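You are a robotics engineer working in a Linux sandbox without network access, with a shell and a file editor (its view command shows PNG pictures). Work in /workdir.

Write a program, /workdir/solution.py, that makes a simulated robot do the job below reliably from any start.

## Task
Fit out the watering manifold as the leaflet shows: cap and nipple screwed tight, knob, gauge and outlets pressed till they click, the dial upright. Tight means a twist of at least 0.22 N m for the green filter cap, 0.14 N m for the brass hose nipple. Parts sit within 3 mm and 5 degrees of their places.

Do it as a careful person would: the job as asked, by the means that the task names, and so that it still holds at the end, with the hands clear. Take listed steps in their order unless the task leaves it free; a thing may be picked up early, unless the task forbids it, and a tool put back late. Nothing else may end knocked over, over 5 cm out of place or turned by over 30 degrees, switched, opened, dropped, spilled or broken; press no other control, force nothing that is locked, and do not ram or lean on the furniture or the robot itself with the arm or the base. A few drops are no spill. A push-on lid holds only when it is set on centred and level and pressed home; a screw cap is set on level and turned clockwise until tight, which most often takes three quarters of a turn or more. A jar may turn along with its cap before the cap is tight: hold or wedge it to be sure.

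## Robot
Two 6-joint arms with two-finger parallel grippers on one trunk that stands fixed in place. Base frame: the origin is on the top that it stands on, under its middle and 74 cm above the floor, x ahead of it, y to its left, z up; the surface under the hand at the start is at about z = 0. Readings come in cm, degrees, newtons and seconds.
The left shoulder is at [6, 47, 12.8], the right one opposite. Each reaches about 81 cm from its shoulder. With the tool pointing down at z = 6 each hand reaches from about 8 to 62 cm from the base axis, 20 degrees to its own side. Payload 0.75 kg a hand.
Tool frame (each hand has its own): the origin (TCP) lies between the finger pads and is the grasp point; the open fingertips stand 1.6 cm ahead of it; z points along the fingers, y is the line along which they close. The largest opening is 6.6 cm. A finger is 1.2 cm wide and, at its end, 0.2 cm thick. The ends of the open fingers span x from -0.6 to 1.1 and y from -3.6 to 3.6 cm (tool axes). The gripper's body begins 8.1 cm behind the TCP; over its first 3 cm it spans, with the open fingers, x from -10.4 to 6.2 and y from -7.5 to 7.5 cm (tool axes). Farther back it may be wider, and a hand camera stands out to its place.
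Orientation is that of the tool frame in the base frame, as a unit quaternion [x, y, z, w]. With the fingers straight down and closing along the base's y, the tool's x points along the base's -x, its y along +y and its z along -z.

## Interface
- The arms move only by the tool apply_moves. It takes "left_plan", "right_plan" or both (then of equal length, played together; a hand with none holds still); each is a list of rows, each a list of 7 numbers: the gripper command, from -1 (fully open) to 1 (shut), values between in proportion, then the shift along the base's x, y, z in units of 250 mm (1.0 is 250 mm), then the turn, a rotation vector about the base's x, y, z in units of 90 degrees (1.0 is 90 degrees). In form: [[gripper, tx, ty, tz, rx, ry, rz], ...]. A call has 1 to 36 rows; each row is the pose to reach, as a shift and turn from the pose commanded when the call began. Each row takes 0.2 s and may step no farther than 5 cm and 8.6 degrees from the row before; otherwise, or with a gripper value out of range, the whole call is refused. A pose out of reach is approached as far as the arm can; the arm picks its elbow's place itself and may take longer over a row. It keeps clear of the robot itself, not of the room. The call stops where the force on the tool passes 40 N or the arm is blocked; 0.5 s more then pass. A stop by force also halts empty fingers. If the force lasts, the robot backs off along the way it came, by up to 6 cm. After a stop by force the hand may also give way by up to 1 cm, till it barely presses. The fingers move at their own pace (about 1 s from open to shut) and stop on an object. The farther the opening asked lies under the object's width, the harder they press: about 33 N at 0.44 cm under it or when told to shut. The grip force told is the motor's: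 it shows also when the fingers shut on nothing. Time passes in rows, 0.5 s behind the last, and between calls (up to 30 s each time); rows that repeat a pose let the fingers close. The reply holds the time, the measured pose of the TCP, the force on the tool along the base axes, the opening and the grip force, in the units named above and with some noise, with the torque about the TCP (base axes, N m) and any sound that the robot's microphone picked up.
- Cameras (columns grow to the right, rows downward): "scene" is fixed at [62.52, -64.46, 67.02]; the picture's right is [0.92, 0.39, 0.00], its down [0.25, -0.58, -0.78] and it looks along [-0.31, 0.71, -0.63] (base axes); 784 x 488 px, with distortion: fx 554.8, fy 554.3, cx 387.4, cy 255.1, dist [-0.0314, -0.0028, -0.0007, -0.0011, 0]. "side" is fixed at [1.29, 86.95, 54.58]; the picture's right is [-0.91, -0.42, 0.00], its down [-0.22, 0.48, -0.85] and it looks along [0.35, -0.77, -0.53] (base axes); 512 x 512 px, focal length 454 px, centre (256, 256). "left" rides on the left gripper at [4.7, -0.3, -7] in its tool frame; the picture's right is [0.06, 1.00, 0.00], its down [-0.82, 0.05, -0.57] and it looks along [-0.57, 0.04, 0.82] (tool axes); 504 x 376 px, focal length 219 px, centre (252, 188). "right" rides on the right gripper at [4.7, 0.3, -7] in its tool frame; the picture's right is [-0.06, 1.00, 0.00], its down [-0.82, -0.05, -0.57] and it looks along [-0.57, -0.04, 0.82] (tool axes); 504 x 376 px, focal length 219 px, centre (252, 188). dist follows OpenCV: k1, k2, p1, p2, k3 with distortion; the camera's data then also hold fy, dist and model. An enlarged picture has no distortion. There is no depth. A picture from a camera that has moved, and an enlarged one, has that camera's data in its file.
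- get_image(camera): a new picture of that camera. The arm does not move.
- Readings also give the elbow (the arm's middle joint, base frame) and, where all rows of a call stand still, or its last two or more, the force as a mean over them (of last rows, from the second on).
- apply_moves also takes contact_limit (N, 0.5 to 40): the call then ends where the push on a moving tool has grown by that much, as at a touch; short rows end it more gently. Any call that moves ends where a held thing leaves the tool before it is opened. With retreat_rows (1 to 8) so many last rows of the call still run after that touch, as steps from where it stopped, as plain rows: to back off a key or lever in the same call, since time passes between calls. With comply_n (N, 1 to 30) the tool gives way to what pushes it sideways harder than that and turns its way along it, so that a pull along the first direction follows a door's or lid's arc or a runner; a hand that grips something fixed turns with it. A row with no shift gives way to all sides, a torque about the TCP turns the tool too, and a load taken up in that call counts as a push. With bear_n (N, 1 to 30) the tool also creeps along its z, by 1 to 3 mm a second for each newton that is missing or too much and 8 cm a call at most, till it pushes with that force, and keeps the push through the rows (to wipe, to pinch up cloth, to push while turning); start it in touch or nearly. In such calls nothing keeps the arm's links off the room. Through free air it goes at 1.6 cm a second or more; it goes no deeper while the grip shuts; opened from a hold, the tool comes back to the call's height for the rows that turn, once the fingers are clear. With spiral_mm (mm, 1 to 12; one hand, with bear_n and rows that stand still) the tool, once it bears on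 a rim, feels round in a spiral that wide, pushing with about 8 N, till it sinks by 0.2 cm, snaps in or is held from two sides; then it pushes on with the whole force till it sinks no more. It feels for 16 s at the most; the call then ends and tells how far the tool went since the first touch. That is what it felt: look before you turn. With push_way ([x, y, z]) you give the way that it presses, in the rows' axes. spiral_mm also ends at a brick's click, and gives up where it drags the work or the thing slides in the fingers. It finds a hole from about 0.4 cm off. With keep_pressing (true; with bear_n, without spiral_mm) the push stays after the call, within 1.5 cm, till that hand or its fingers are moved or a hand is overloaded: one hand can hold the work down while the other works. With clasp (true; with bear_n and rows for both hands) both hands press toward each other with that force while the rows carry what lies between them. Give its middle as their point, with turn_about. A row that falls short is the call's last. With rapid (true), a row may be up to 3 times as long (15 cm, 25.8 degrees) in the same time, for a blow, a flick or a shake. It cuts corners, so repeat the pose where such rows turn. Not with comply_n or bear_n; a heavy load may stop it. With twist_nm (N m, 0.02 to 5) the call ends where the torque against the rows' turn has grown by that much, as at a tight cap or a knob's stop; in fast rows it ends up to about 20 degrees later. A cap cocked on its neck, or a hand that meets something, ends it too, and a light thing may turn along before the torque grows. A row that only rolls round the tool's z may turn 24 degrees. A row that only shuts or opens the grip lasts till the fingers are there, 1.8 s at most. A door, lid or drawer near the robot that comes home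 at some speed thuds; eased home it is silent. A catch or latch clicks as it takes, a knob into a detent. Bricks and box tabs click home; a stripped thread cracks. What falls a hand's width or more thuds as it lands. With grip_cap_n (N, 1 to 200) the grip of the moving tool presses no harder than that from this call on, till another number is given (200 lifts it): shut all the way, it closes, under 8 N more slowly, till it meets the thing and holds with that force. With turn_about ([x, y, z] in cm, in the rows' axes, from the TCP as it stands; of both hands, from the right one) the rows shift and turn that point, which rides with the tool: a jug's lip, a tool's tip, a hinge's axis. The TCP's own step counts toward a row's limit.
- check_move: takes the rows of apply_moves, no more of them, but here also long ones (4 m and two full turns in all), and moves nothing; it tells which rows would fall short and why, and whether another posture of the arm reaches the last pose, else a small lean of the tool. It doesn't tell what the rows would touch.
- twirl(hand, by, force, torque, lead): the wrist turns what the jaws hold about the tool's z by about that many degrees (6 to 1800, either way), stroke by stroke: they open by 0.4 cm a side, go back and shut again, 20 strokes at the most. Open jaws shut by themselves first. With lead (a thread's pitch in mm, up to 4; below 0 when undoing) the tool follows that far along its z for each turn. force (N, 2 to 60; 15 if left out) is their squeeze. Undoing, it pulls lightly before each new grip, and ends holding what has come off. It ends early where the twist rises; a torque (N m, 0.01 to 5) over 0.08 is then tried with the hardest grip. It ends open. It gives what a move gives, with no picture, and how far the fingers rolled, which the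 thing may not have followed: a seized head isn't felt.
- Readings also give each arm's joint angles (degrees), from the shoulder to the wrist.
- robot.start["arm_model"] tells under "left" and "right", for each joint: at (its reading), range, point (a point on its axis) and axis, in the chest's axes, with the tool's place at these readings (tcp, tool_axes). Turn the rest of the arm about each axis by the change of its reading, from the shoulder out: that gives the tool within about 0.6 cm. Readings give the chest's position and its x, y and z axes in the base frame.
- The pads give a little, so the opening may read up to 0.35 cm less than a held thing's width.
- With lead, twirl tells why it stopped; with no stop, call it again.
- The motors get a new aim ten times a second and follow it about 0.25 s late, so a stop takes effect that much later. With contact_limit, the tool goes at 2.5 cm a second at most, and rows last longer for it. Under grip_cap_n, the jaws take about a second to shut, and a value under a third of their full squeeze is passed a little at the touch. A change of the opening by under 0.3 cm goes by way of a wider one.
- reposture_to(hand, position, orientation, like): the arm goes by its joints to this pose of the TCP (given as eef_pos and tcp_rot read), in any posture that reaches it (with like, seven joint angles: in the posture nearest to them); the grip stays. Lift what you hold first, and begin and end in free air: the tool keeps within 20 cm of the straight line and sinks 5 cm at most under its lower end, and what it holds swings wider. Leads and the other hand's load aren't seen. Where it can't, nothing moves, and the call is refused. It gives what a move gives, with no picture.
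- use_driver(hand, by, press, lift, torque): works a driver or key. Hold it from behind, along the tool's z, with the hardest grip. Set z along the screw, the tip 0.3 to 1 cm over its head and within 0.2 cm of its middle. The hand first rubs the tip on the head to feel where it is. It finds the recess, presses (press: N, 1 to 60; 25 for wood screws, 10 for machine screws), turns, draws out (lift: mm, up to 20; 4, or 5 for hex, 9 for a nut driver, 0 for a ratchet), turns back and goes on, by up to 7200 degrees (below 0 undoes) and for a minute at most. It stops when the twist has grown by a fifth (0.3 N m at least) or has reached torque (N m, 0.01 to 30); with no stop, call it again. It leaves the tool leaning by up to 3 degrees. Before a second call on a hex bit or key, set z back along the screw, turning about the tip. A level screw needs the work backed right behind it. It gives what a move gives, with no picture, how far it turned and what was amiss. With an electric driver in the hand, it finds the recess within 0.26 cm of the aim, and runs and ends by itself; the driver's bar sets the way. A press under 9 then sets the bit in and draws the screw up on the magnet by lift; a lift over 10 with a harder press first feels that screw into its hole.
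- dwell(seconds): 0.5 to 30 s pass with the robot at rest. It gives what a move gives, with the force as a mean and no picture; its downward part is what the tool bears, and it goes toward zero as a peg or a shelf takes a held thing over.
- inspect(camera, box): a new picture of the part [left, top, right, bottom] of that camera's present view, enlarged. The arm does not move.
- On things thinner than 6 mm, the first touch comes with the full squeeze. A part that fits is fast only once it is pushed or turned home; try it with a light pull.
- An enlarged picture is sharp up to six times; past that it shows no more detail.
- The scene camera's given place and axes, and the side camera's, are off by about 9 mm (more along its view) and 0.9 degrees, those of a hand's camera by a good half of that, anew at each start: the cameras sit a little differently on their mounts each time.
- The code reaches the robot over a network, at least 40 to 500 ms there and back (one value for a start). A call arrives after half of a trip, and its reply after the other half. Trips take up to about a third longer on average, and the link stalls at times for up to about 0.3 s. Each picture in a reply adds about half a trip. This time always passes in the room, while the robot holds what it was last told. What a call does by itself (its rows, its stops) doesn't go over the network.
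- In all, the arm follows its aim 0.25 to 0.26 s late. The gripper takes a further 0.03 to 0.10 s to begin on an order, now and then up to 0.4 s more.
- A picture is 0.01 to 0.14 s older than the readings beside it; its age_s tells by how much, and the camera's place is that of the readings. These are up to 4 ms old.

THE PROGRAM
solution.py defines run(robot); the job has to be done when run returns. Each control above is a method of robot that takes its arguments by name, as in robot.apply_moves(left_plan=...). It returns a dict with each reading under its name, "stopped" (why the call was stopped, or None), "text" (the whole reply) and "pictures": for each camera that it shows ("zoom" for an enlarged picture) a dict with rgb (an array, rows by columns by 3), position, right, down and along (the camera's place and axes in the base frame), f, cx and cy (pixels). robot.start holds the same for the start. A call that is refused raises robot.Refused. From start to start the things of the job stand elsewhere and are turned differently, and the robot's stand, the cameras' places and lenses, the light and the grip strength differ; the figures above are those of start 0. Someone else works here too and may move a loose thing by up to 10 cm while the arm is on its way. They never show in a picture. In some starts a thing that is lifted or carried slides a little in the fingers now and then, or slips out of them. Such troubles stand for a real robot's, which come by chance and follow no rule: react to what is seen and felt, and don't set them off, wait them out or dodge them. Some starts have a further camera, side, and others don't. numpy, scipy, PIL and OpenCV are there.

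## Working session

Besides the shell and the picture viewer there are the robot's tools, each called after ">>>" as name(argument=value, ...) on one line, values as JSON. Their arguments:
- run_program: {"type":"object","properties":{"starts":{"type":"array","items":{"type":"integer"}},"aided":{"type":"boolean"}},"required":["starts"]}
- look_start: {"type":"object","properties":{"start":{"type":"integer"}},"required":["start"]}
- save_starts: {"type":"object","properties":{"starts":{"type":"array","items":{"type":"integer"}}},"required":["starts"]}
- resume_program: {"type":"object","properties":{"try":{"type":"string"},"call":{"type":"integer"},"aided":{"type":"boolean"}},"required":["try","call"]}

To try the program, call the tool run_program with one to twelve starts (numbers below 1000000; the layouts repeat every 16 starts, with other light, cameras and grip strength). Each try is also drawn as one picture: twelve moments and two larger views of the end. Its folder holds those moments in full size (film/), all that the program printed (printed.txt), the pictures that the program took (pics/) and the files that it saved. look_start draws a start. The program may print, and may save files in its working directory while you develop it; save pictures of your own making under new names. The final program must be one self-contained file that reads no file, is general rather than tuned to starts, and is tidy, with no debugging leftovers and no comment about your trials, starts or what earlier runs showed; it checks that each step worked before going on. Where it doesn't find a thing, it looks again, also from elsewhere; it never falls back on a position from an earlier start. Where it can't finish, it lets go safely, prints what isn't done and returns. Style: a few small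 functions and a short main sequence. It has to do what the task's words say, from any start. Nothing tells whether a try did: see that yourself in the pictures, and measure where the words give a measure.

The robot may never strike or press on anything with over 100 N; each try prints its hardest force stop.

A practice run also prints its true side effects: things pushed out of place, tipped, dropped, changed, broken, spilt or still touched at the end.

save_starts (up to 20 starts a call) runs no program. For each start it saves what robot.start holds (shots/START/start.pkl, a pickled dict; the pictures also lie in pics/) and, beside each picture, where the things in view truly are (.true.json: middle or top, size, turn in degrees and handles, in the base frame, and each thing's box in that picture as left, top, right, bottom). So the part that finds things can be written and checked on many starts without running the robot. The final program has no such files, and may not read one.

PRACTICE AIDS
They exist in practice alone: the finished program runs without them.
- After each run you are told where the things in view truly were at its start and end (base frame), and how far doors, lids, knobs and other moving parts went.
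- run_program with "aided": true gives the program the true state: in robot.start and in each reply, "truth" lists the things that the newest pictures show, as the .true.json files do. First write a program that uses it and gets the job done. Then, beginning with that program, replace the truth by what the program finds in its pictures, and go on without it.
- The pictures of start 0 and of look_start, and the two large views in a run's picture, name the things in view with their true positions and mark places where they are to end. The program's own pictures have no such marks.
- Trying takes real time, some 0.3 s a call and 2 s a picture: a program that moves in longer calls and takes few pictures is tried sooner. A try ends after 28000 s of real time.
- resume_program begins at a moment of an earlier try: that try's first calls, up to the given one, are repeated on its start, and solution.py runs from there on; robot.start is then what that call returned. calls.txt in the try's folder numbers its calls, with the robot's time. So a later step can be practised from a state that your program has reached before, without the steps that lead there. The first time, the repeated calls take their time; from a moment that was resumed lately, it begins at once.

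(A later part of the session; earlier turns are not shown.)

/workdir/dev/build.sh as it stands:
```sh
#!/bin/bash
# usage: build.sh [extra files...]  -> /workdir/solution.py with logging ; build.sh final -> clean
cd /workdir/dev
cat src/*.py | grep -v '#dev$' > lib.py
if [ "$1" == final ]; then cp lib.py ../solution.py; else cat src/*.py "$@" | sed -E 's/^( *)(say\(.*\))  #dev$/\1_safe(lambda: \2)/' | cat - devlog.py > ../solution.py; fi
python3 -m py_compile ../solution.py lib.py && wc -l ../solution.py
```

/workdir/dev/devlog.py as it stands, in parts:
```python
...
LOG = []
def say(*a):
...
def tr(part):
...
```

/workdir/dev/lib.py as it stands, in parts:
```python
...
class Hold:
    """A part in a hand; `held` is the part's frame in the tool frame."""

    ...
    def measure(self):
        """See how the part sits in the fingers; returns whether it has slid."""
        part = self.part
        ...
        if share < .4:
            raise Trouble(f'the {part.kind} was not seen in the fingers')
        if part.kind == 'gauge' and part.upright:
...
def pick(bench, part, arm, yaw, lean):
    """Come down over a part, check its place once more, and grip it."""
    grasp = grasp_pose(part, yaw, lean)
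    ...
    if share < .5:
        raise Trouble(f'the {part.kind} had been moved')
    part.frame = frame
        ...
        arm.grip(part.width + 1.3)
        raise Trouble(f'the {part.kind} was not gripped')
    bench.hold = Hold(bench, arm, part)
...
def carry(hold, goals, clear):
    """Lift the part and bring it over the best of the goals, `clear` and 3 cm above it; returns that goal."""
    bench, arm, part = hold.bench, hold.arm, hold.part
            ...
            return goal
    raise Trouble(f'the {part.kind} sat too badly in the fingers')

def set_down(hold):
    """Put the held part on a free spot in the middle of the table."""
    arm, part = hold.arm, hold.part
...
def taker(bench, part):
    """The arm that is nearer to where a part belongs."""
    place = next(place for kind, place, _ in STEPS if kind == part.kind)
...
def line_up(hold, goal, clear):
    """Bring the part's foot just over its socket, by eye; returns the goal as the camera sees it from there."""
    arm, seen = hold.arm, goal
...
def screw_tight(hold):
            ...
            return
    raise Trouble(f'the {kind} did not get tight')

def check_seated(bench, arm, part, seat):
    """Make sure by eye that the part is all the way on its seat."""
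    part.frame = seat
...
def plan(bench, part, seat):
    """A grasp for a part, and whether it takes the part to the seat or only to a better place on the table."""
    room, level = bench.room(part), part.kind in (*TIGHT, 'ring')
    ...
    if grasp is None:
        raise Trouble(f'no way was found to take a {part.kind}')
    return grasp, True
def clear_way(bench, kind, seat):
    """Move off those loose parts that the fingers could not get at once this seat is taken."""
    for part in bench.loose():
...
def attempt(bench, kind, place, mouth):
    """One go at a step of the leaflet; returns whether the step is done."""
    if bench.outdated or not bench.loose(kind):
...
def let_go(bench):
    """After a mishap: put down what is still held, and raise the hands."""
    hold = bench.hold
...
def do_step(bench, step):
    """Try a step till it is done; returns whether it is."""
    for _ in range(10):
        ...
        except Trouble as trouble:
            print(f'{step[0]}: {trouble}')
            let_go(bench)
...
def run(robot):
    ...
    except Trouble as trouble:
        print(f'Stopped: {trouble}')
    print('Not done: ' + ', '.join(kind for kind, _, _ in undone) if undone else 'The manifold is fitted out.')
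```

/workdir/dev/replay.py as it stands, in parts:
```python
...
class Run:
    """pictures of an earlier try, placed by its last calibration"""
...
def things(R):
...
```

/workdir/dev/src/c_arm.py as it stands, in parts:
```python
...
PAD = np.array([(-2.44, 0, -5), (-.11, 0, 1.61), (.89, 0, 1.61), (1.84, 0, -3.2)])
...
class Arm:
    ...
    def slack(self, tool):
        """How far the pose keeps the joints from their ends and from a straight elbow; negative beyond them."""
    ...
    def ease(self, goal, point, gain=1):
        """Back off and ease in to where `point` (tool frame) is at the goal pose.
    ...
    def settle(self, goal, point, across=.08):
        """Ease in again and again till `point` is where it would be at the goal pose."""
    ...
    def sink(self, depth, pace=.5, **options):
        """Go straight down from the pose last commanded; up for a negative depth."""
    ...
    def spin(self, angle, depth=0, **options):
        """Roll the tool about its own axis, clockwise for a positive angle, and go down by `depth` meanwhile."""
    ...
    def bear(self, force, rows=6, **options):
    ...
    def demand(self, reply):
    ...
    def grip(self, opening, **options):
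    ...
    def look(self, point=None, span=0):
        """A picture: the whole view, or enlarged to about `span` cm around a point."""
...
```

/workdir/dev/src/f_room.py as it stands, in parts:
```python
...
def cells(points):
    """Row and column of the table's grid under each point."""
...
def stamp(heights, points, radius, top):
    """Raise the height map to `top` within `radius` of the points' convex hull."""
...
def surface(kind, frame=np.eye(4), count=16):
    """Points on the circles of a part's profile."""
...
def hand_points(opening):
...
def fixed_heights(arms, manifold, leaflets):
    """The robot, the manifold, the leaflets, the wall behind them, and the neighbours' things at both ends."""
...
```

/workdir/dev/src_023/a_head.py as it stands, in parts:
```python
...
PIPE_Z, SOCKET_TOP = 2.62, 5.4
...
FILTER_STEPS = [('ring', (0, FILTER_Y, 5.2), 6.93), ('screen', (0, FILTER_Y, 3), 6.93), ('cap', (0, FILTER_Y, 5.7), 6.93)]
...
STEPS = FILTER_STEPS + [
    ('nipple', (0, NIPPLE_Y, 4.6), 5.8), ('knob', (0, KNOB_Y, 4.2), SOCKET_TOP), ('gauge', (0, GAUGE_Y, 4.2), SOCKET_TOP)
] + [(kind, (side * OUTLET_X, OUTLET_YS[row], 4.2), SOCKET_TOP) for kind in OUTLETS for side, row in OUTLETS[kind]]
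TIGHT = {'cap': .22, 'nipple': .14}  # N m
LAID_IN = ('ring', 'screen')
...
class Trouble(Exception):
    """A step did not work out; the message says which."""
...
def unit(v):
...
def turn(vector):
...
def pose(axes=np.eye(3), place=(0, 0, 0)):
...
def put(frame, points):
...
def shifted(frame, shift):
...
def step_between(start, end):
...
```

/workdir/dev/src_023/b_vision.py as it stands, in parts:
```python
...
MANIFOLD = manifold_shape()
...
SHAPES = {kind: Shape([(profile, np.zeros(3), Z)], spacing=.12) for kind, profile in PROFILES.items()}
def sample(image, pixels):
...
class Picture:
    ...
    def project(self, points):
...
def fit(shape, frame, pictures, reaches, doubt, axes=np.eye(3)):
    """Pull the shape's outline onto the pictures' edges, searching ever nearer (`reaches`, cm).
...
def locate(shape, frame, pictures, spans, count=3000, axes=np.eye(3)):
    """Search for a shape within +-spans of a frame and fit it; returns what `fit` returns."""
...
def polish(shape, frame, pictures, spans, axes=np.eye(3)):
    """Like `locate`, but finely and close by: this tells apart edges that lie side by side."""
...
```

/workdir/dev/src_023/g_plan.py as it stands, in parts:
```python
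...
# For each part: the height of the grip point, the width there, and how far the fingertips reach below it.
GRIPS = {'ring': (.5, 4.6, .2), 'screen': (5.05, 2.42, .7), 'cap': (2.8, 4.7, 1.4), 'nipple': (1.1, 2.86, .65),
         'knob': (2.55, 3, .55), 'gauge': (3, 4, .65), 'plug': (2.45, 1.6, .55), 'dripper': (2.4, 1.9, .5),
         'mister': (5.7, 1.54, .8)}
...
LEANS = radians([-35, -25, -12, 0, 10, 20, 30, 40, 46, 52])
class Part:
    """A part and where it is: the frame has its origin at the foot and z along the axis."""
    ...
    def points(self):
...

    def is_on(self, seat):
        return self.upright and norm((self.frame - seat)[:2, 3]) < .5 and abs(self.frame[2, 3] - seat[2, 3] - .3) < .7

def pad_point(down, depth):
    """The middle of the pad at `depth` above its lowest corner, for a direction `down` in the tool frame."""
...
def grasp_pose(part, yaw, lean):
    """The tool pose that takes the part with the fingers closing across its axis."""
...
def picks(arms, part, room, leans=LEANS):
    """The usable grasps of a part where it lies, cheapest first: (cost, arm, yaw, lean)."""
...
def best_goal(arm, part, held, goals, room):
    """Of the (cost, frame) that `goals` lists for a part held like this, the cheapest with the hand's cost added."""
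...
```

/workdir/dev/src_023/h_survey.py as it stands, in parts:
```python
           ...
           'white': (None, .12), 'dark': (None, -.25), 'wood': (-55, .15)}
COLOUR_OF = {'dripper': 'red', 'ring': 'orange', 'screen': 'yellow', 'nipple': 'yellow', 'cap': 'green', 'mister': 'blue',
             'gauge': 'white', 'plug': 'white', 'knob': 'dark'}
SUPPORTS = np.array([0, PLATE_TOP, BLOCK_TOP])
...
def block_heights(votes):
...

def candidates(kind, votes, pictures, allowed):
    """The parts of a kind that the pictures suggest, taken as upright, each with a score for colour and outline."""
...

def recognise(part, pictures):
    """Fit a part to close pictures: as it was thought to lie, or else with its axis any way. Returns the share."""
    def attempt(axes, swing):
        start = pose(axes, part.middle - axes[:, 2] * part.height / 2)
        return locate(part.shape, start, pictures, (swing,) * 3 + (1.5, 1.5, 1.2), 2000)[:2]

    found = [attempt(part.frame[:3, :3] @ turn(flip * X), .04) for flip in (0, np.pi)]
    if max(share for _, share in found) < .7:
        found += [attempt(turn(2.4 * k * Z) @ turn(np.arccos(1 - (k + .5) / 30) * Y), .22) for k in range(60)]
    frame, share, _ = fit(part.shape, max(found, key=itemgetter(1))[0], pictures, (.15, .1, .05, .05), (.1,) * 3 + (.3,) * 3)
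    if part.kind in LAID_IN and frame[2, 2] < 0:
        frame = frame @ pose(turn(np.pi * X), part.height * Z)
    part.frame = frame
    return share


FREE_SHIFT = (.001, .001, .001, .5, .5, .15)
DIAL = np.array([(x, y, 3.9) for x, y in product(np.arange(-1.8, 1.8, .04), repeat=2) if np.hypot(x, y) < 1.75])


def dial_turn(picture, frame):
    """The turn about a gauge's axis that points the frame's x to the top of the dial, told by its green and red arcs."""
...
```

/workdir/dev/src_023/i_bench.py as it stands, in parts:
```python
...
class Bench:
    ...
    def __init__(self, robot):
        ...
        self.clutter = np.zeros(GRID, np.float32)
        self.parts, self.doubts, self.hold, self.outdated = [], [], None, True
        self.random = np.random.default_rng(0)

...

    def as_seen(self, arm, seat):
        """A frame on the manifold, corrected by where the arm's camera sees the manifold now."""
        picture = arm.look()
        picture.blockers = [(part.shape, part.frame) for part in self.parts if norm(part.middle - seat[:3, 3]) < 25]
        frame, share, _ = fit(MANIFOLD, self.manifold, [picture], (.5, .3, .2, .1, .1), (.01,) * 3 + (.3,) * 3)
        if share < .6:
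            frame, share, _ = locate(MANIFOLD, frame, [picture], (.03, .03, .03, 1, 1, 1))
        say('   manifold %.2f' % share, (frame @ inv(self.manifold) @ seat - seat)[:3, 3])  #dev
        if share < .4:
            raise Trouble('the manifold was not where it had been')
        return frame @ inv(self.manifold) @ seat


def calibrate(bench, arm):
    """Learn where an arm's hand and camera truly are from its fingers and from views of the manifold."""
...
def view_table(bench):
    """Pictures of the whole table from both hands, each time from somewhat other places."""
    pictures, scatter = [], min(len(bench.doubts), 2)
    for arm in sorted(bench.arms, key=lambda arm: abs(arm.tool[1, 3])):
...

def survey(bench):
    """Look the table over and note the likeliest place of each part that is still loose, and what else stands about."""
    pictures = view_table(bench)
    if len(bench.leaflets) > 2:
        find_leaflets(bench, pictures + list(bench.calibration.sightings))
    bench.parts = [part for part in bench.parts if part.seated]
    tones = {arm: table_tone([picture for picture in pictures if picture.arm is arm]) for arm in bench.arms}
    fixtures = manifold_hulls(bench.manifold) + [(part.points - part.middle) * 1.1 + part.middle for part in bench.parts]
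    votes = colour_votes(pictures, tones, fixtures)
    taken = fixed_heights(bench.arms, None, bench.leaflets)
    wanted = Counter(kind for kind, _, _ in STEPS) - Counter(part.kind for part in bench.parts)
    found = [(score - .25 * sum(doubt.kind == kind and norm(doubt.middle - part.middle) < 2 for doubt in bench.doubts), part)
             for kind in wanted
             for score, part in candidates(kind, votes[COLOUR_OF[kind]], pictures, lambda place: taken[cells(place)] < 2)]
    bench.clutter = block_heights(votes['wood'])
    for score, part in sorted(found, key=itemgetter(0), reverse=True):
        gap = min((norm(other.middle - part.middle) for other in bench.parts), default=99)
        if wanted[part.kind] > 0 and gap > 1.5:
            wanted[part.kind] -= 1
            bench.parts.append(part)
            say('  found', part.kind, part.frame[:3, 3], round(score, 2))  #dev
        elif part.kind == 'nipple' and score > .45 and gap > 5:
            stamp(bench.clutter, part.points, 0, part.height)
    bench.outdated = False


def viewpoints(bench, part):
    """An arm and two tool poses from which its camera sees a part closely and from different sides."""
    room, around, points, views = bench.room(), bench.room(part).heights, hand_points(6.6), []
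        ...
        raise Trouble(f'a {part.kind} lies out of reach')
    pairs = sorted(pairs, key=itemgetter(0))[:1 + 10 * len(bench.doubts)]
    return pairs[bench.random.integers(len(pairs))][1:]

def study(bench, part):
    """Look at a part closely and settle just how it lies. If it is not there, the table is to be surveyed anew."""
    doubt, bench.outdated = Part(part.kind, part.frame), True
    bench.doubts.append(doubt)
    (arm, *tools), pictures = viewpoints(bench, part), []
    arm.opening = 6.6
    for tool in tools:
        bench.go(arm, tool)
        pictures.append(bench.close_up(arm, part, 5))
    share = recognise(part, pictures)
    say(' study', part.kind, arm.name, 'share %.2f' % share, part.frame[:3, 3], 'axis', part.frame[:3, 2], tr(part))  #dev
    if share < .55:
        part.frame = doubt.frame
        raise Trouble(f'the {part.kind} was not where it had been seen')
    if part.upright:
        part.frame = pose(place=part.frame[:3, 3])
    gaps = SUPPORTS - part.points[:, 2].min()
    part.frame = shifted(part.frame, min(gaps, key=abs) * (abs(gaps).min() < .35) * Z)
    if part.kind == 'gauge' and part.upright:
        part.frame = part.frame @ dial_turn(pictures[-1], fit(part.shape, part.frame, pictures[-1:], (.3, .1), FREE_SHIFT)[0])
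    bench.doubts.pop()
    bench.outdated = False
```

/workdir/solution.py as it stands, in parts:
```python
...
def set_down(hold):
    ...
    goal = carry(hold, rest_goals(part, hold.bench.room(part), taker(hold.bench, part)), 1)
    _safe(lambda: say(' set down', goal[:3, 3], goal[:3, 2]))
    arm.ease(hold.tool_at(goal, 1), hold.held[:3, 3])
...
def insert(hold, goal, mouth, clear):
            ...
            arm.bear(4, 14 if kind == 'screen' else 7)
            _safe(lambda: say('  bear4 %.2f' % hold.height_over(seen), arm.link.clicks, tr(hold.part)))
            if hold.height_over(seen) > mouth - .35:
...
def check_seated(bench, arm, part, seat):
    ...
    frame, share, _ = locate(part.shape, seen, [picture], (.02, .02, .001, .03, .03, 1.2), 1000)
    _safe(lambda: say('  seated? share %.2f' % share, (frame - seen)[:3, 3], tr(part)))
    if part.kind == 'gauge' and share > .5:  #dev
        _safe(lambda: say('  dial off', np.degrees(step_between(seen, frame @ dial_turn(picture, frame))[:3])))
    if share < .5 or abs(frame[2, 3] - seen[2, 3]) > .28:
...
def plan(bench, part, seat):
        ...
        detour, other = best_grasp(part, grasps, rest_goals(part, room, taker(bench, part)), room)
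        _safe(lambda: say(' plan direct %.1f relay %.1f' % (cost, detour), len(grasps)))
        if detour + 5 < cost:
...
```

```bash
cd /workdir/dev; python3 - <<'E'
def sub(fn, old, new, cnt=1):
    s=open('src/'+fn).read(); assert s.count(old)>=1,(fn,old[:60]); open('src/'+fn,'w').write(s.replace(old,new,cnt))
def between(fn, a, b, new):
    s=open('src/'+fn).read(); i=s.index(a); j=s.index(b,i) if b else len(s); open('src/'+fn,'w').write(s[:i]+new+s[j:])

# ---- plan
sub('g_plan.py',"'nipple': (1.1, 2.86, .65)","'nipple': (1.2, 2.86, .6)")
between('g_plan.py',"    def is_on(","def pad_point",'''    def is_on(self, seat, gap):
        """Whether the part stands on its seat or at most `gap` above it."""
        x, y, z = (self.frame - seat)[:3, 3]
        return self.upright and np.hypot(x, y) < .5 and -.4 < z < gap


''')

# ---- survey
sub('h_survey.py',"""COLOUR_OF = {'dripper': 'red', 'ring': 'orange', 'screen': 'yellow', 'nipple': 'yellow', 'cap': 'green', 'mister': 'blue',
             'gauge': 'white', 'plug': 'white', 'knob': 'dark'}""",
"""COLOURS_OF = {'dripper': ['red'], 'ring': ['orange'], 'screen': ['yellow'], 'nipple': ['yellow'], 'cap': ['green'],
              'mister': ['blue'], 'gauge': ['white', 'dark'], 'plug': ['white'], 'knob': ['dark']}""")
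between('h_survey.py',"def candidates(","def recognise",'''def candidates(kind, votes, pictures, allowed, remembered):
    """The parts of a kind that the pictures suggest, each with a score for colour, outline and having been near before."""
    places, shape = [], SHAPES[kind]
    for score, place in likely_places(kind, np.max([votes[colour] for colour in COLOURS_OF[kind]], axis=0)):
        if allowed(place) and all(norm((place - other)[:2]) > 1.5 for _, other in places):
            places.append((score, place))
    for score, place in places[:30 if kind == 'plug' else 10]:
        distances = [norm((part.middle - place)[:2]) for part in remembered]
        starts = [pose(place=(*place[:2], z)) for z in SUPPORTS]
        starts += [part.frame for part, distance in zip(remembered, distances) if distance < 3]
        views = nearest_views(pictures, place)
        frame, share, _ = max((fit(shape, start, views, (.5, .35, .2, .15), FREE_SHIFT) for start in starts), key=itemgetter(1))
        if share < .4:
            frame = pose(place=place - shape.ends.mean(0))
        yield share + score / 2 - .015 * np.clip(min(distances, default=0) - 8, 0, 20), Part(kind, frame)


''')
between('h_survey.py',"def recognise(","FREE_SHIFT =",'''def recognise(part, pictures):
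    """Fit a part to close pictures: as it was thought to lie, or else with its axis any way. Returns the share."""
    def attempt(axes, swing, along):
        start = pose(axes, part.middle - axes[:, 2] * part.height / 2)
        frame, share, _ = locate(part.shape, start, pictures, (swing, swing, 0, 1.5, 1.5, along), 2000, axes)
        return frame, share * (surface(part.kind, frame)[:, 2].min() > -.6)

    found = [attempt(part.frame[:3, :3] @ turn(flip * X), .04, 1.2) for flip in (0, np.pi)]
    if max(share for _, share in found) < .7:
        found += [attempt(turn(2.4 * k * Z) @ turn(np.arccos(1 - (k + .5) / 25) * Y), .25, 1 + part.height / 4)
                  for k in range(50)]
    found = sorted(found, key=itemgetter(1))[-2:]
    frame, share, _ = max((polish(part.shape, frame, pictures, (.05,) * 3 + (.2,) * 3) for frame, _ in found), key=itemgetter(1))
    if part.kind in LAID_IN and frame[2, 2] < 0:
        frame = frame @ pose(turn(np.pi * X), part.height * Z)
    part.frame = frame
    return share


''')
between('h_survey.py',"def dial_turn(",None,'''def dial_arcs(picture, frame):
    """How far a gauge's green arc lies from its red one, in the gauge's frame."""
    tone = sample(picture.tone, picture.project(put(frame, DIAL))[0][None])[0]
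    redness = tone[:, 0] - tone[:, 1] - np.median(tone[:, 0] - tone[:, 1])
    green, red = redness <= np.percentile(redness, 5) / 2, redness >= np.percentile(redness, 97.5) / 2
    return DIAL[green].mean(0) - DIAL[red].mean(0)


def by_dial(picture, frame):
    """A gauge's frame, turned about its axis so that x points to the top of the dial."""
    x, y, _ = dial_arcs(picture, frame)
    say('   dial %.2f %.1f' % (np.hypot(x, y), np.degrees(np.arctan2(y, x) - ARCS_HEADING)))  #dev
    if abs(np.hypot(x, y) - ARCS_APART) > .2:
        raise Trouble('the dial could not be read')
    return frame @ pose(turn((np.arctan2(y, x) - ARCS_HEADING) * Z))


''')
sub('h_survey.py',"if np.hypot(x, y) < 1.75])\n","if np.hypot(x, y) < 1.75])\nARCS_APART, ARCS_HEADING = 1.98, radians(39.3)\n")

# ---- bench
sub('i_bench.py',"""        self.parts, self.doubts, self.hold, self.outdated = [], [], None, True
""","""        self.parts, self.runners_up, self.mistaken = [], [], []
        self.hold, self.fastened, self.mishaps = None, set(), 0
""")
between('i_bench.py',"    def as_seen(","def calibrate",'''    def as_seen(self, arm, seat):
        """A frame on the manifold, corrected by where the arm's camera sees the manifold now, if it sees it well."""
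        picture = arm.look()
        picture.blockers = [(part.shape, part.frame) for part in self.parts if norm(part.middle - seat[:3, 3]) < 25]
        frame, share, _ = fit(MANIFOLD, self.manifold, [picture], (.3, .2, .1, .1), (.006,) * 3 + (.2,) * 3)
        seen = frame @ inv(self.manifold) @ seat
        say('   manifold %.2f' % share, (seen - seat)[:3, 3])  #dev
        return seen if share > .45 and norm((seen - seat)[:3, 3]) < .4 else seat


''')
sub('i_bench.py',"pictures, scatter = [], min(len(bench.doubts), 2)","pictures, scatter = [], min(len(bench.mistaken), 2)")
between('i_bench.py',"def survey(","def viewpoints",'''def survey(bench):
    """Look the table over and note the likeliest place of each part that is still loose, and what else stands about."""
    pictures = view_table(bench)
    if len(bench.leaflets) > 2:
        find_leaflets(bench, pictures + list(bench.calibration.sightings))
    seated = [part for part in bench.parts if part.seated]
    tones = {arm: table_tone([picture for picture in pictures if picture.arm is arm]) for arm in bench.arms}
    fixtures = manifold_hulls(bench.manifold) + [(part.points - part.middle) * 1.1 + part.middle for part in seated]
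    votes = colour_votes(pictures, tones, fixtures)
    taken = fixed_heights(bench.arms, None, bench.leaflets)
    wanted = Counter(kind for kind, _, _ in STEPS) - Counter(part.kind for part in seated)
    found = [(score - .25 * sum(other.kind == kind and norm(other.middle - part.middle) < 2 for other in bench.mistaken), part)
             for kind in wanted
             for score, part in candidates(kind, votes, pictures, lambda place: taken[cells(place)] < 2, bench.loose(kind))]
    bench.parts, bench.runners_up, bench.clutter = seated, [], block_heights(votes['wood'])
    for score, part in sorted(found, key=itemgetter(0), reverse=True):
        gap = min((norm(other.middle - part.middle) for other in bench.parts), default=99)
        if wanted[part.kind] > 0 and gap > 1.5:
            wanted[part.kind] -= 1
            bench.parts.append(part)
            say('  found', part.kind, part.frame[:3, 3], round(score, 2))  #dev
        elif gap > 2.5:
            bench.runners_up.append(part)
            if part.kind == 'nipple' and score > .45 and gap > 5:
                stamp(bench.clutter, part.points, 0, part.height)


''')
sub('i_bench.py',"[:1 + 10 * len(bench.doubts)]","[:1 + 15 * bench.mishaps]")
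between('i_bench.py',"def study(",None,'''def study(bench, part):
    """Look at a part closely and settle just how it lies; returns whether it is there."""
    (arm, *tools), pictures, before = viewpoints(bench, part), [], part.frame
    arm.opening = 6.6
    for tool in tools:
        bench.go(arm, tool)
        pictures.append(bench.close_up(arm, part, 5))
    share = recognise(part, pictures)
    say(' study', part.kind, arm.name, 'share %.2f' % share, part.frame[:3, 3], 'axis', part.frame[:3, 2], tr(part), 'call', len(LOG))  #dev
    if share < .58:
        part.frame = before
        bench.mistaken.append(Part(part.kind, before))
        return False
    if part.upright:
        part.frame = pose(place=part.frame[:3, 3])
    gaps = SUPPORTS - part.points[:, 2].min()
    part.frame = shifted(part.frame, min(gaps, key=abs) * (abs(gaps).min() < .35) * Z)
    if part.kind == 'gauge' and part.upright:
        frame = fit(part.shape, part.frame, pictures[-1:], (.3, .1), FREE_SHIFT)[0]
        part.frame = pose(by_dial(pictures[-1], frame)[:3, :3], part.frame[:3, 3])
    return True


def find(bench, kind, seat):
    """A loose part of a kind, looked at closely. Where it is not as last seen, the table is looked over again."""
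    def first_choice():
        return min(bench.loose(kind), key=lambda part: (not part.is_on(seat, 1), abs(part.frame[0, 3] - bench.manifold[0, 3])))

    if bench.loose(kind) and study(bench, part := first_choice()):
        return part
    survey(bench)
    for other in [part for part in bench.runners_up if part.kind == kind][:3] + [None]:
        if bench.loose(kind) and study(bench, part := first_choice()):
            return part
        if other:
            bench.parts[bench.parts.index(part)] = other
    raise Trouble(f'no {kind} was found')


''')
E
cat > src/j_work.py <<'E'
# ---------------------------------------------------------------- handling a part

FINGERTIP = np.array([.4, 0, 1.3])
PITCH, STROKE = .2, radians(165)  # of the threads, in cm a turn; of the wrist, to either side


class Hold:
    """A part in a hand; `held` is the part's frame in the tool frame."""

    def __init__(self, bench, arm, part):
        self.bench, self.arm, self.part, self.clicks = bench, arm, part, arm.link.clicks
        self.held = inv(arm.tool) @ part.frame
        self.held[1, 3] -= put(self.held, GRIPS[part.kind][0] * Z)[1]

    @property
    def frame(self):
        return self.arm.tool @ self.held

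    def tool_at(self, goal, height=0):
        return shifted(goal, height * Z) @ inv(self.held)

    def height_over(self, goal):
        return self.frame[2, 3] - goal[2, 3]

    def measure(self):
        """See how the part sits in the fingers; returns whether it has slid."""
        part = self.part
        part.frame = self.frame
        picture = self.bench.close_up(self.arm, part)
        picture.covered[:], picture.blockers = 0, []
        axes, has_dial = picture.tool[:3, :3], part.kind == 'gauge' and part.frame[2, 2] > .85

        def change(frame):
            return norm((frame - part.frame)[:3, 2:], axis=0)

        def merit(found):
            frame, share, _ = found
            return share - change(frame) @ (.5, .05) - has_dial * abs(norm(dial_arcs(picture, frame)) - ARCS_APART)

        found = [fit(part.shape, part.frame, [picture], (.15, .1, .05), (.02, .02, .02, .2, .1, .2), axes)]
        found.append(polish(part.shape, found[0][0], [picture], (.04, .04, .04, .2, .12, .2), axes))
        for count in (8000, 12000):
            if max(map(merit, found)) < .72:
                frame = locate(part.shape, part.frame, [picture], (.04, .4, .04, 1, .15, 1), count, axes)[0]
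                found.append(polish(part.shape, frame, [picture], (.04, .04, .04, .2, .12, .2), axes))
        frame, share, _ = max(found, key=merit)
        slid = (change(frame) > (radians(4), .4)).any()
        say('   held', ' '.join('%.2f' % f[1] for f in found), '> %.2f' % share, 'SLID' * int(slid), np.degrees(step_between(self.held, inv(picture.tool) @ frame)[:3]), step_between(self.held, inv(picture.tool) @ frame)[3:], 'w', self.arm.width, tr(part), 'call', len(LOG))  #dev
        if share < .42:
            raise Trouble(f'the {part.kind} was not seen in the fingers')
        part.frame = by_dial(picture, frame) if has_dial else frame
        self.held = inv(picture.tool) @ part.frame
        return slid

    def lift(self):
        """Raise the part over what stands beside it; a part that does not come is let go."""
        beside = self.bench.room(self.part).widened[-1][cells(surface(self.part.kind, self.frame))].max()
        start = self.arm.tool[2, 3]
        reply = self.arm.sink(-np.clip(min(beside, 9) + 3 - self.frame[2, 3], 4, 10), 1, contact_limit=30)
        if reply['stopped'] and self.arm.tool[2, 3] < start + .7:
            self.release()
            raise Trouble(f'the {self.part.kind} did not come up')

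    def release(self):
        self.part.frame = self.frame
        self.arm.grip(self.part.width + .8)
        self.bench.hold = None
        self.arm.sink(-self.part.height + GRIPS[self.part.kind][0] - 4, 1)


def pick(bench, part, arm, yaw, lean, opening):
    """Come down over a part, check its place once more, and grip it."""
    grasp = grasp_pose(part, yaw, lean)
    over = part.points[:, 2].max() - put(grasp, PAD)[:, 2].min() + .6
    arm.opening = opening
    bench.go(arm, shifted(grasp, (over + 3.5) * Z))
    arm.ease(shifted(grasp, (over + 1.2) * Z), FINGERTIP)
    frame, share, _ = locate(part.shape, part.frame, [bench.close_up(arm, part)], (.003, .003, .003, 1, 1, .15))
    say(' pick', arm.name, np.degrees([yaw, lean]), opening, 'share %.2f' % share, (frame - part.frame)[:3, 3], 'call', len(LOG), 't', bench.link.reading['time_s'])  #dev
    if share < .5:
        raise Trouble(f'the {part.kind} had been moved')
    part.frame = frame
    grasp = grasp_pose(part, yaw, lean)
    arm.settle(shifted(grasp, over * Z), FINGERTIP, .12)
    for _ in range(2):
        depth = (put(arm.tool, FINGERTIP) - put(grasp, FINGERTIP))[2]
        if depth > .08:
            arm.demand(arm.sink(depth))
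    if part.kind == 'ring' and part.upright:
        arm.bear(3, 4)
    say('  at', put(arm.tool, FINGERTIP) - put(grasp, FINGERTIP))  #dev
    arm.grip(0, grip_cap_n=200)
    say('  width', arm.width, tr(part))  #dev
    if abs(arm.width - part.width + .1) > .45:
        arm.grip(opening)
        raise Trouble(f'the {part.kind} was not gripped')
    bench.hold = Hold(bench, arm, part)
    return bench.hold


def carry(hold, goals, clear):
    """Lift the part and bring it over the best of the goals, `clear` and 3 cm above it; returns that goal."""
    bench, arm, part = hold.bench, hold.arm, hold.part
    hold.lift()
    for _ in range(4):
        cost, goal = best_goal(arm, part, hold.held, goals, bench.room(part))
        if goal is None:
            break
        bench.go(arm, hold.tool_at(goal, clear + 3))
        if not hold.measure():
            return goal
    raise Trouble(f'the {part.kind} sat too badly in the fingers')


def set_down(hold):
    """Put the held part on a free spot in the middle of the table."""
    arm, part = hold.arm, hold.part
    goal = carry(hold, rest_goals(part, hold.bench.room(part), taker(hold.bench, part)), 1)
    say(' set down', goal[:3, 3], goal[:3, 2])  #dev
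    arm.ease(hold.tool_at(goal, 1), hold.held[:3, 3])
    for _ in range(2):
        height = surface(part.kind, hold.frame)[:, 2].min()
        if height > .05:
            arm.sink(height + .1, .3)
    hold.release()


def taker(bench, part):
    """The arm that is nearer to where a part belongs."""
    place = next(place for kind, place, _ in STEPS if kind == part.kind)
    return bench.arms[int(put(bench.manifold, place)[1] < 0)]


def line_up(hold, goal, clear):
    """Bring the part's foot just over its socket, by eye; returns the goal as the camera sees it from there."""
    arm, seen = hold.arm, goal
    arm.ease(hold.tool_at(goal, clear + 1.5), hold.held[:3, 3])
    for _ in range(5):
        if hold.measure():
            return None
        seen = hold.bench.as_seen(arm, goal)
        miss = step_between(hold.frame, shifted(seen, (clear + .5) * Z))
        say('  miss', np.degrees(miss[:3]), miss[3:])  #dev
        if norm(miss[3:5]) < .1 and abs(miss[5]) < .4 and norm(miss[:3]) < radians(2):
            break
        arm.ease(hold.tool_at(seen, clear + .5), hold.held[:3, 3])
        arm.settle(hold.tool_at(seen, clear + .5), hold.held[:3, 3])
    return seen


def enter(hold, seat, mouth):
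    """Feel the part into its socket, as far as it goes with a light push; returns whether it is in."""
    arm, kind = hold.arm, hold.part.kind
    if kind == 'ring':
        arm.sink(hold.height_over(seat) - .1, .3)
    else:
        arm.sink(max(hold.height_over(seat) - mouth - .5, 0))
        arm.bear(4, 14 if kind == 'screen' else 7)
        say('  bear4 %.2f' % hold.height_over(seat), arm.link.clicks, tr(hold.part))  #dev
        if hold.height_over(seat) > mouth - .35:
            arm.bear(6, spiral_mm=3)
            if kind == 'screen':
                arm.bear(4, 14)
    say('  in %.2f' % hold.height_over(seat), arm.link.clicks, tr(hold.part), 'call', len(LOG))  #dev
    return hold.height_over(seat) < mouth - .3


def press_home(hold, seat):
    """Press harder and harder till the part clicks; returns whether it did."""
    for force in (8, 12, 17):
        if hold.arm.link.clicks == hold.clicks and hold.height_over(seat) > -.5:
            hold.arm.bear(force)
            say('  press', force, '%.2f' % hold.height_over(seat), hold.arm.link.clicks, tr(hold.part))  #dev
    return hold.arm.link.clicks > hold.clicks


def insert(hold, seat, mouth):
    """Carry the part to its socket and put it in; a push fit is pressed till it clicks."""
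    part = hold.part
    clear = max(mouth, hold.bench.room(part).heights[cells(seat[:3, 3])] - seat[2, 3])
    for _ in range(4):
        seen = line_up(hold, carry(hold, seat_goals(part, seat), clear), clear)
        if seen is not None and enter(hold, seen, mouth) and (part.kind in (*TIGHT, *LAID_IN) or press_home(hold, seen)):
            return
    raise Trouble(f'the {part.kind} did not go into its socket')


def regrip(hold, place, roll):
    """Open the fingers, and bring them back round an upright part at `place`, with the wrist at about `roll`."""
    arm, part = hold.arm, hold.part
    arm.grip(part.width + 1.2)
    arm.demand(arm.spin(roll - arm.roll))
    part.frame = pose(place=place)
    grasp = grasp_pose(part, np.arctan2(-arm.tool[0, 1], arm.tool[1, 1]), 0)
    say('   regrip', np.degrees(step_between(arm.tool, grasp)[:3]), step_between(arm.tool, grasp)[3:])  #dev
    arm.settle(grasp, np.zeros(3), .2)
    hold.held = inv(grasp) @ part.frame


def screw_tight(hold, seat):
    """Turn the part clockwise with a light grip till it holds back, then bit by bit till the twist is well over the task's."""
    arm, kind, height = hold.arm, hold.part.kind, np.clip(hold.height_over(seat), 0, .7)
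    place = hold.frame[:3, 3] * [1, 1, 0] + seat[2, 3] * Z
    if norm(hold.held[:2, 2]) > radians(3) or norm(hold.held[:2, 3]) > .25:
        regrip(hold, place + height * Z, -STROKE)
    for _ in range(10):
        arm.grip(0, grip_cap_n=10)
        if abs(arm.width - hold.part.width) > .45:
            raise Trouble(f'the {kind} left the fingers')
        start = arm.roll
        held_back = arm.spin(STROKE - start, PITCH * (STROKE - start) / 2 / np.pi, twist_nm=.12)['stopped']
        height = max(height - PITCH * (arm.roll - start) / 2 / np.pi, 0)
        say('  stroke %.0f' % np.degrees(arm.roll - start), 'h %.2f' % height, 'twist %.2f' % arm.twist, 'w', arm.width, tr(hold.part))  #dev
        if held_back:
            regrip(hold, place + height * Z, -radians(60))
            arm.grip(0, grip_cap_n=200)
            twists = [0]
            for _ in range(14):
                arm.spin(radians(2))
                twists.append(arm.twist)
                if min(twists[-2:]) > TIGHT[kind] + .2:
                    say('  tight', np.array(twists), tr(hold.part))  #dev
                    return
            say('  not tight', np.array(twists), tr(hold.part))  #dev
        regrip(hold, place + height * Z, -STROKE)
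    raise Trouble(f'the {kind} did not get tight')


def check_seated(bench, arm, part, seat):
    """Make sure by eye that the part is all the way on its seat."""
    part.frame = seat
    seen = bench.as_seen(arm, seat)
    picture = bench.close_up(arm, part)
    found = [locate(part.shape, seen, [picture], (.02, .02, .001, .05, .05, span), 1000) for span in (.2, 1.2)]
    frame, share, _ = max(found, key=lambda each: each[1] - .1 * abs(each[0][2, 3] - seen[2, 3]))
    say('  seated? share %.2f' % share, (frame - seen)[:3, 3], tr(part))  #dev
    if part.kind == 'gauge' and share > .5:  #dev
        say('  dial off', np.degrees(step_between(seen, by_dial(picture, frame))[:3]))  #dev
    if share < .5 or abs(frame[2, 3] - seen[2, 3]) > .28:
        raise Trouble(f'the {part.kind} was not seen on its seat')


# ---------------------------------------------------------------- the job

def plan(bench, part, seat):
    """A grasp for a part, and whether it takes the part to the seat or only to a better place on the table."""
    room, level = bench.room(part), part.kind in (*TIGHT, 'ring')
    grasps = [(cost + bench.mishaps * bench.random.random(), *grasp) for cost, *grasp in picks(bench.arms, part, room)]
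    grasps, cost, grasp = sorted(grasps, key=itemgetter(0)), np.inf, None
    if seat is not None and (part.upright or not (level or part.kind == 'gauge')):
        cost, grasp = best_grasp(part, [g for g in grasps if g[3] == 0 or not level], seat_goals(part, seat), room)
    if cost > 7:
        detour, other = best_grasp(part, grasps, rest_goals(part, room, taker(bench, part)), room)
        say(' plan direct %.1f relay %.1f' % (cost, detour), len(grasps))  #dev
        if detour + 5 < cost:
            return other, False
    if grasp is None:
        raise Trouble(f'no way was found to take a {part.kind}')
    return grasp, True


def clear_way(bench, kind, seat):
    """Move off those loose parts that the fingers could not get at once this seat is taken."""
    for part in bench.loose():
        if part.kind != kind and norm((part.frame - seat)[:2, 3]) < 8:
            now, then = (min([g[0] for g in picks(bench.arms, part, bench.room(part, also))], default=99)
                         for also in ((), [Part(kind, seat)]))
            if then > now + 2 and study(bench, part):
                say(' clear', part.kind, now, then)  #dev
                set_down(pick(bench, part, *plan(bench, part, None)[0]))


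def attempt(bench, kind, place, mouth):
    """One go at a step of the leaflet; returns whether the step is done."""
    seat = bench.manifold @ pose(place=place)
    clear_way(bench, kind, seat)
    part = find(bench, kind, seat)
    if not (part.is_on(seat, .3) and (kind in LAID_IN or place in bench.fastened)):
        grasp, direct = plan(bench, part, seat)
        hold = pick(bench, part, *grasp)
        if not direct:
            set_down(hold)
            return False
        if not (kind in TIGHT and part.is_on(seat, .8)):
            insert(hold, seat, mouth - place[2])
        if kind in TIGHT:
            screw_tight(hold, seat)
        bench.fastened.add(place)
        hold.release()
        check_seated(bench, hold.arm, part, seat)
    part.frame, part.seated = seat, True
    return True


def let_go(bench):
    """After a mishap: put down what is still held, and raise the hands."""
    hold = bench.hold
    if hold and hold.arm.opening == 0 and hold.arm.grip(0) and hold.arm.width > .5 * hold.part.width:
        try:
            set_down(hold)
        except Trouble as trouble:
            say('TROUBLE2', trouble, 'call', len(LOG))  #dev
            if bench.hold and hold.arm.width > .5 * hold.part.width:
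                hold.arm.sink(hold.arm.tool[2, 3], contact_limit=6)
    if bench.hold:
        hold.release()
        hold.part.frame[2, 3] = min(hold.part.frame[2, 3], SOCKET_TOP)
    for arm in bench.arms:
        arm.sink(-np.clip(14 - arm.tool[2, 3], 0, 6), 1)


def do_step(bench, step):
    """Try a step till it is done; returns whether it is."""
    bench.mishaps = 0
    for _ in range(9):
        say('\n==', step[0], 'call', len(LOG), 't', bench.link.reading['time_s'], 'cpu', round(_tm.process_time()))  #dev
        try:
            if attempt(bench, *step):
                return True
        except Trouble as trouble:
            print(f'{step[0]}: {trouble}')
            say('TROUBLE', trouble, 'call', len(LOG))  #dev
            bench.mishaps += 1
            let_go(bench)
    return False


def run(robot):
    bench, undone = Bench(robot), list(STEPS)
    try:
        for arm in bench.arms:
            calibrate(bench, arm)
        for step in STEPS:
            if not (step in FILTER_STEPS and step != undone[0]) and do_step(bench, step):
                undone.remove(step)
        for arm in bench.arms:
            bench.park(arm)
    except Trouble as trouble:
        print(f'Stopped: {trouble}')
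    print('Not done: ' + ', '.join(kind for kind, _, _ in undone) if undone else 'The manifold is fitted out.')
E
python3 --version; grep -n -B3 -A12 "== dripper" ../runs/020_start13/say.txt | grep -v found | cut -c1-170 | tail -50;  grep -A8 "== nipple" ../runs/020_start2/say.txt | grep -v found | cut -c1-170 | head -20
```

```text
Python 3.13.15
565- plan direct inf relay inf 0
567-
568:== dripper call 1158 t 2856.0
569- study dripper right share 0.82 [31.26 -1.72  0.84] axis [-0. -0.  1.] T[31.5, -2.0] tilt 0 yaw 156.0 z[0.8, 4.9]
570- plan direct inf relay inf 0
572-
573:== dripper call 1164 t 2871.9
574- study dripper right share 0.82 [31.27 -1.74  0.8 ] axis [-0.  0.  1.] T[31.5, -2.0] tilt 0 yaw 156.0 z[0.8, 4.9]
575- plan direct inf relay inf 0
577-
578:== dripper call 1170 t 2887.1
579- study dripper right share 0.84 [31.32 -1.72  0.79] axis [-0.01  0.    1.  ] T[31.5, -2.0] tilt 0 yaw 156.0 z[0.8, 4.9]
580- plan direct inf relay inf 0
582-
583:== dripper call 1176 t 2904.5
584- study dripper right share 0.87 [31.31 -1.71  0.79] axis [-0.01  0.    1.  ] T[31.5, -2.0] tilt 0 yaw 156.0 z[0.8, 4.9]
585- plan direct inf relay inf 0
587-
588:== dripper call 1182 t 2918.4
589- study dripper right share 0.85 [31.37 -1.72  0.77] axis [-0.01  0.01  1.  ] T[31.5, -2.0] tilt 0 yaw 156.0 z[0.8, 4.9]
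590- plan direct inf relay inf 0
592-
593:== dripper call 1188 t 2933.5
594- study dripper left share 0.81 [31.39 -1.84  0.62] axis [ 0.   -0.01  1.  ] T[31.5, -2.0] tilt 0 yaw 156.0 z[0.8, 4.9]
595- plan direct inf relay inf 0
597-
598:== dripper call 1195 t 2951.9
599- study dripper left share 0.86 [31.31 -1.81  0.72] axis [-0.01 -0.01  1.  ] T[31.5, -2.0] tilt 0 yaw 156.0 z[0.8, 4.9]
600- plan direct inf relay inf 0
602-
603:== dripper call 1201 t 2964.8
604- study dripper right share 0.83 [31.34 -1.74  0.77] axis [-0.01  0.01  1.  ] T[31.5, -2.0] tilt 0 yaw 156.0 z[0.8, 4.9]
605- plan direct inf relay inf 0
607-
608:== dripper call 1208 t 2983.3
609- study dripper right share 0.85 [31.3  -1.76  0.81] axis [-0.01  0.    1.  ] T[31.5, -2.0] tilt 0 yaw 156.0 z[0.8, 4.9]
610- plan direct inf relay inf 0
612-
613:== dripper call 1214 t 2996.7
614- study dripper right share 0.89 [31.32 -1.72  0.79] axis [-0.01  0.    1.  ] T[31.5, -2.0] tilt 0 yaw 156.0 z[0.8, 4.9]
615- plan direct inf relay inf 0
617-
618-== mister call 1220 t 3008.2
619- study mister right share 0.82 [ 42.36 -22.22   0.67] axis [ 0. -0.  1.] T[42.4, -22.6] tilt 0 yaw -86.0 z[0.6, 7.7]
620- pick right [15. 20.] share 0.79 [-0.02 -0.01 -0.15] call 1227 t 3024.9
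621-  at [-0.09 -0.03  0.01]
622-  width 1.46 T[42.4, -22.7] tilt 1 yaw -86.0 z[0.6, 7.7]
623-   held 0.79 0.76  [-0.46 -0.19  0.27] [-0.1   0.05  0.05] w 1.45 T[40.0, 5.1] tilt 2 yaw -41.0 z[9.1, 16.3]
624-   held 0.79 0.80  [ 0.14  0.12 -0.02] [-0.02 -0.01  0.05] w 1.45 T[39.2, 4.7] tilt 1 yaw -40.0 z[5.4, 12.5]
625-   manifold 0.73 [ 0.03 -0.04 -0.05]
== nipple call 168 t 580.2
 study nipple left share 0.81 [40.27 28.83  1.24] axis [0.2  0.85 0.49] T[40.8, 30.4] tilt 61 yaw -29.0 z[-0.5, 5.0]
 plan direct inf relay inf 0

== nipple call 174 t 622.8
 study nipple left share 0.69 [40.29 28.79  1.31] axis [0.2  0.85 0.48] T[40.8, 30.4] tilt 61 yaw -29.0 z[-0.5, 5.0]
 plan direct inf relay inf 0

== nipple call 180 t 636.5
 study nipple left share 0.74 [40.22 28.79  1.27] axis [0.21 0.84 0.5 ] T[40.8, 30.4] tilt 61 yaw -29.0 z[-0.5, 5.0]
 plan direct inf relay inf 0

== nipple call 186 t 652.7
 study nipple left share 0.67 [40.24 28.81  1.31] axis [0.21 0.85 0.48] T[40.8, 30.4] tilt 61 yaw -29.0 z[-0.5, 5.0]
 plan direct inf relay inf 0

== nipple call 192 t 689.0
 study nipple left share 0.73 [40.24 28.8   1.29] axis [0.21 0.84 0.49] T[40.8, 30.4] tilt 61 yaw -29.0 z[-0.5, 5.0]
 plan direct inf relay inf 0
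```

```bash
cd /workdir/dev; ./build.sh; cat > z3.py <<'E'
from w3 import *
R=Run('020_start13'); T=things(R); base=world(R,T)
M=R.cal.manifold; print(M[:3,3],np.degrees(np.arctan2(M[1,0],M[0,0])))
parts=[Part(k,M@pose(place=at)) for k,at,_ in STEPS[:10]]
p=Part('dripper',pose(place=(31.31,-1.72,.8)))
for n in (3,8,10):
  rm=room(base,parts[:n],None)
  print(n,[(round(g[0],1),g[1].name[0],round(np.degrees(g[2])),round(np.degrees(g[3]))) for g in picks(R.arms,p,rm)][:8])
pts=hand_points(3.2)
for yaw in (0,180):
  for lean in (-25,0,20,30,40):
    tool=grasp_pose(p,radians(yaw),radians(lean)); W=put(tool,pts); bad=rm.widened[0][cells(W)]>W[:,2]
    print(yaw,lean,[round(np.degrees(a.slack(tool))) for a in R.arms],bad.sum(),W[bad][:3].ravel(),rm.widened[0][cells(W)][bad][:3])
R=Run('020_start2'); T=things(R); base=world(R,T)
print([ (t['name'],t['centre'],t['size'],t['yaw']) for t in T if 'block' in t['name']][:3])
ax=unit(np.array([.21,.84,.49])); p=Part('nipple',pose(turn(unit(np.cross(Z,ax))*np.arccos(ax[2])),(40.24,28.8,1.28)))
rm=room(base,[],None); pts=hand_points(4.1)
for yaw in np.arctan2(ax[1],ax[0])+np.array([0,np.pi]):
  for lean in np.degrees(LEANS):
    tool=grasp_pose(p,yaw,radians(lean)); W=put(tool,pts); bad=rm.widened[0][cells(W)]>W[:,2]
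    print(round(np.degrees(yaw)),round(lean),[round(np.degrees(a.slack(tool))) for a in R.arms],bad.sum(),W[bad][:3].ravel(),rm.widened[0][cells(W)][bad][:3])
E
python3 z3.py
```

```text
1577 ../solution.py
[36.11  9.31  0.  ] 0.729707650857722
3 []
8 []
10 []
0 -25 [-13, 14] 45 [31.88 -0.12  3.08 31.88  0.07  3.08 31.88  0.26  3.08] [3.59 3.59 3.59]
0 0 [20, 28] 27 [31.95 -0.12  3.2  31.95  0.07  3.2  31.95  0.26  3.2 ] [3.59 3.59 3.59]
0 20 [27, 33] 18 [31.93 -0.12  3.04 31.93 -0.04  3.04 31.93  0.03  3.04] [3.59 3.59 3.59]
0 30 [28, 34] 6 [31.96 -0.12  3.2  31.96 -0.04  3.2  31.96  0.03  3.2 ] [3.59 3.59 3.59]
0 40 [28, 34] 7 [32.09 -0.12  3.34 32.09 -0.04  3.34 32.09  0.03  3.34] [3.59 3.59 3.59]
180 -25 [28, 34] 7 [32.02 -3.32  3.12 32.02 -3.4   3.12 32.02 -3.47  3.12] [4.7  3.59 3.59]
180 0 [21, 29] 23 [31.95 -3.32  3.2  31.95 -3.51  3.2  31.95 -3.7   3.2 ] [4.7  3.59 3.59]
180 20 [4, 19] 34 [31.89 -3.32  3.14 31.89 -3.51  3.14 31.89 -3.7   3.14] [4.7  3.59 3.59]
180 30 [-20, 12] 37 [38.83  0.28  6.46 39.84  0.28  5.88 32.2  -3.32  3.47] [7.2 7.2 7.2]
180 40 [-20, -2] 48 [38.83  0.28  6.58 39.72  0.28  5.83 39.14  0.28  5.14] [7.2 7.2 7.2]
[('outlet block', [37.6, -23.4, 0.9], [10.0, 20.0, 1.8], -90.0), ('fitting block', [39.2, 38.0, 0.9], [14.0, 14.0, 1.8], -89.0), ('outlet block', [37.1, -23.5, 0.9], [10.0, 20.0, 1.8], -91.0)]
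76 -35 [41, -20] 6 [38.54 30.44  1.28 38.36 30.49  1.28 38.17 30.54  1.28] [1.8 1.8 1.8]
76 -25 [37, -20] 6 [38.58 30.62  1.35 38.4  30.67  1.35 38.22 30.72  1.35] [1.8 1.8 1.8]
76 -12 [35, -20] 6 [38.56 30.51  0.97 38.48 30.53  0.97 38.41 30.55  0.97] [1.8 1.8 1.8]
76 0 [37, -20] 6 [38.53 30.42  0.97 38.46 30.44  0.97 38.39 30.45  0.97] [1.8 1.8 1.8]
76 10 [40, -20] 11 [38.65 30.9   1.14 38.58 30.92  1.14 38.51 30.94  1.14] [1.8 1.8 1.8]
76 20 [46, -20] 9 [38.69 31.03  1.31 38.61 31.05  1.31 38.54 31.07  1.31] [1.8 1.8 1.8]
76 30 [41, -20] 17 [37.4  21.55  4.93 37.51 21.99  4.15 36.43 21.79  4.93] [5.4  4.59 5.4 ]
76 40 [36, -20] 30 [37.67 22.66  3.41 36.42 21.78  4.79 36.56 22.34  4.1 ] [3.68 5.4  5.4 ]
76 46 [33, -20] 43 [37.23 22.05  5.35 35.98 22.36  5.35 37.39 21.52  5.29] [5.4 5.4 5.4]
76 52 [31, -20] 61 [36.97 21.03  5.09 37.18 21.87  4.41 35.73 21.34  5.09] [5.4 5.4 5.4]
256 -35 [39, -20] 36 [34.42 15.41  4.81 34.62 16.2   3.64 34.82 17.    2.47] [6.93 5.05 5.05]
256 -25 [43, -20] 19 [34.87 17.22  4.89 36.28 16.25  6.19 36.42 16.84  4.89] [5.05 6.93 6.93]
256 -12 [42, -20] 12 [38.57 30.58  1.07 38.5  30.6   1.07 38.43 30.62  1.07] [1.8 1.8 1.8]
256 0 [37, -20] 12 [38.6  30.69  0.97 38.53 30.71  0.97 38.45 30.73  0.97] [1.8 1.8 1.8]
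256 10 [35, -20] 6 [38.6  30.68  0.97 38.52 30.7   0.97 38.45 30.71  0.97] [1.8 1.8 1.8]
256 20 [36, -20] 6 [38.55 30.5   0.97 38.48 30.52  0.97 38.41 30.54  0.97] [1.8 1.8 1.8]
256 30 [39, -20] 6 [38.59 30.64  1.35 38.4  30.68  1.35 38.22 30.73  1.35] [1.8 1.8 1.8]
256 40 [44, -20] 6 [38.55 30.48  1.29 38.36 30.52  1.29 38.18 30.57  1.29] [1.8 1.8 1.8]
256 46 [40, -20] 10 [40.61 38.52  1.74 41.58 38.28  1.74 42.55 38.03  1.74] [1.8 1.8 1.8]
256 52 [35, -20] 21 [40.39 37.64  1.72 41.36 37.39  1.72 42.33 37.15  1.72] [1.8 1.8 1.8]
```

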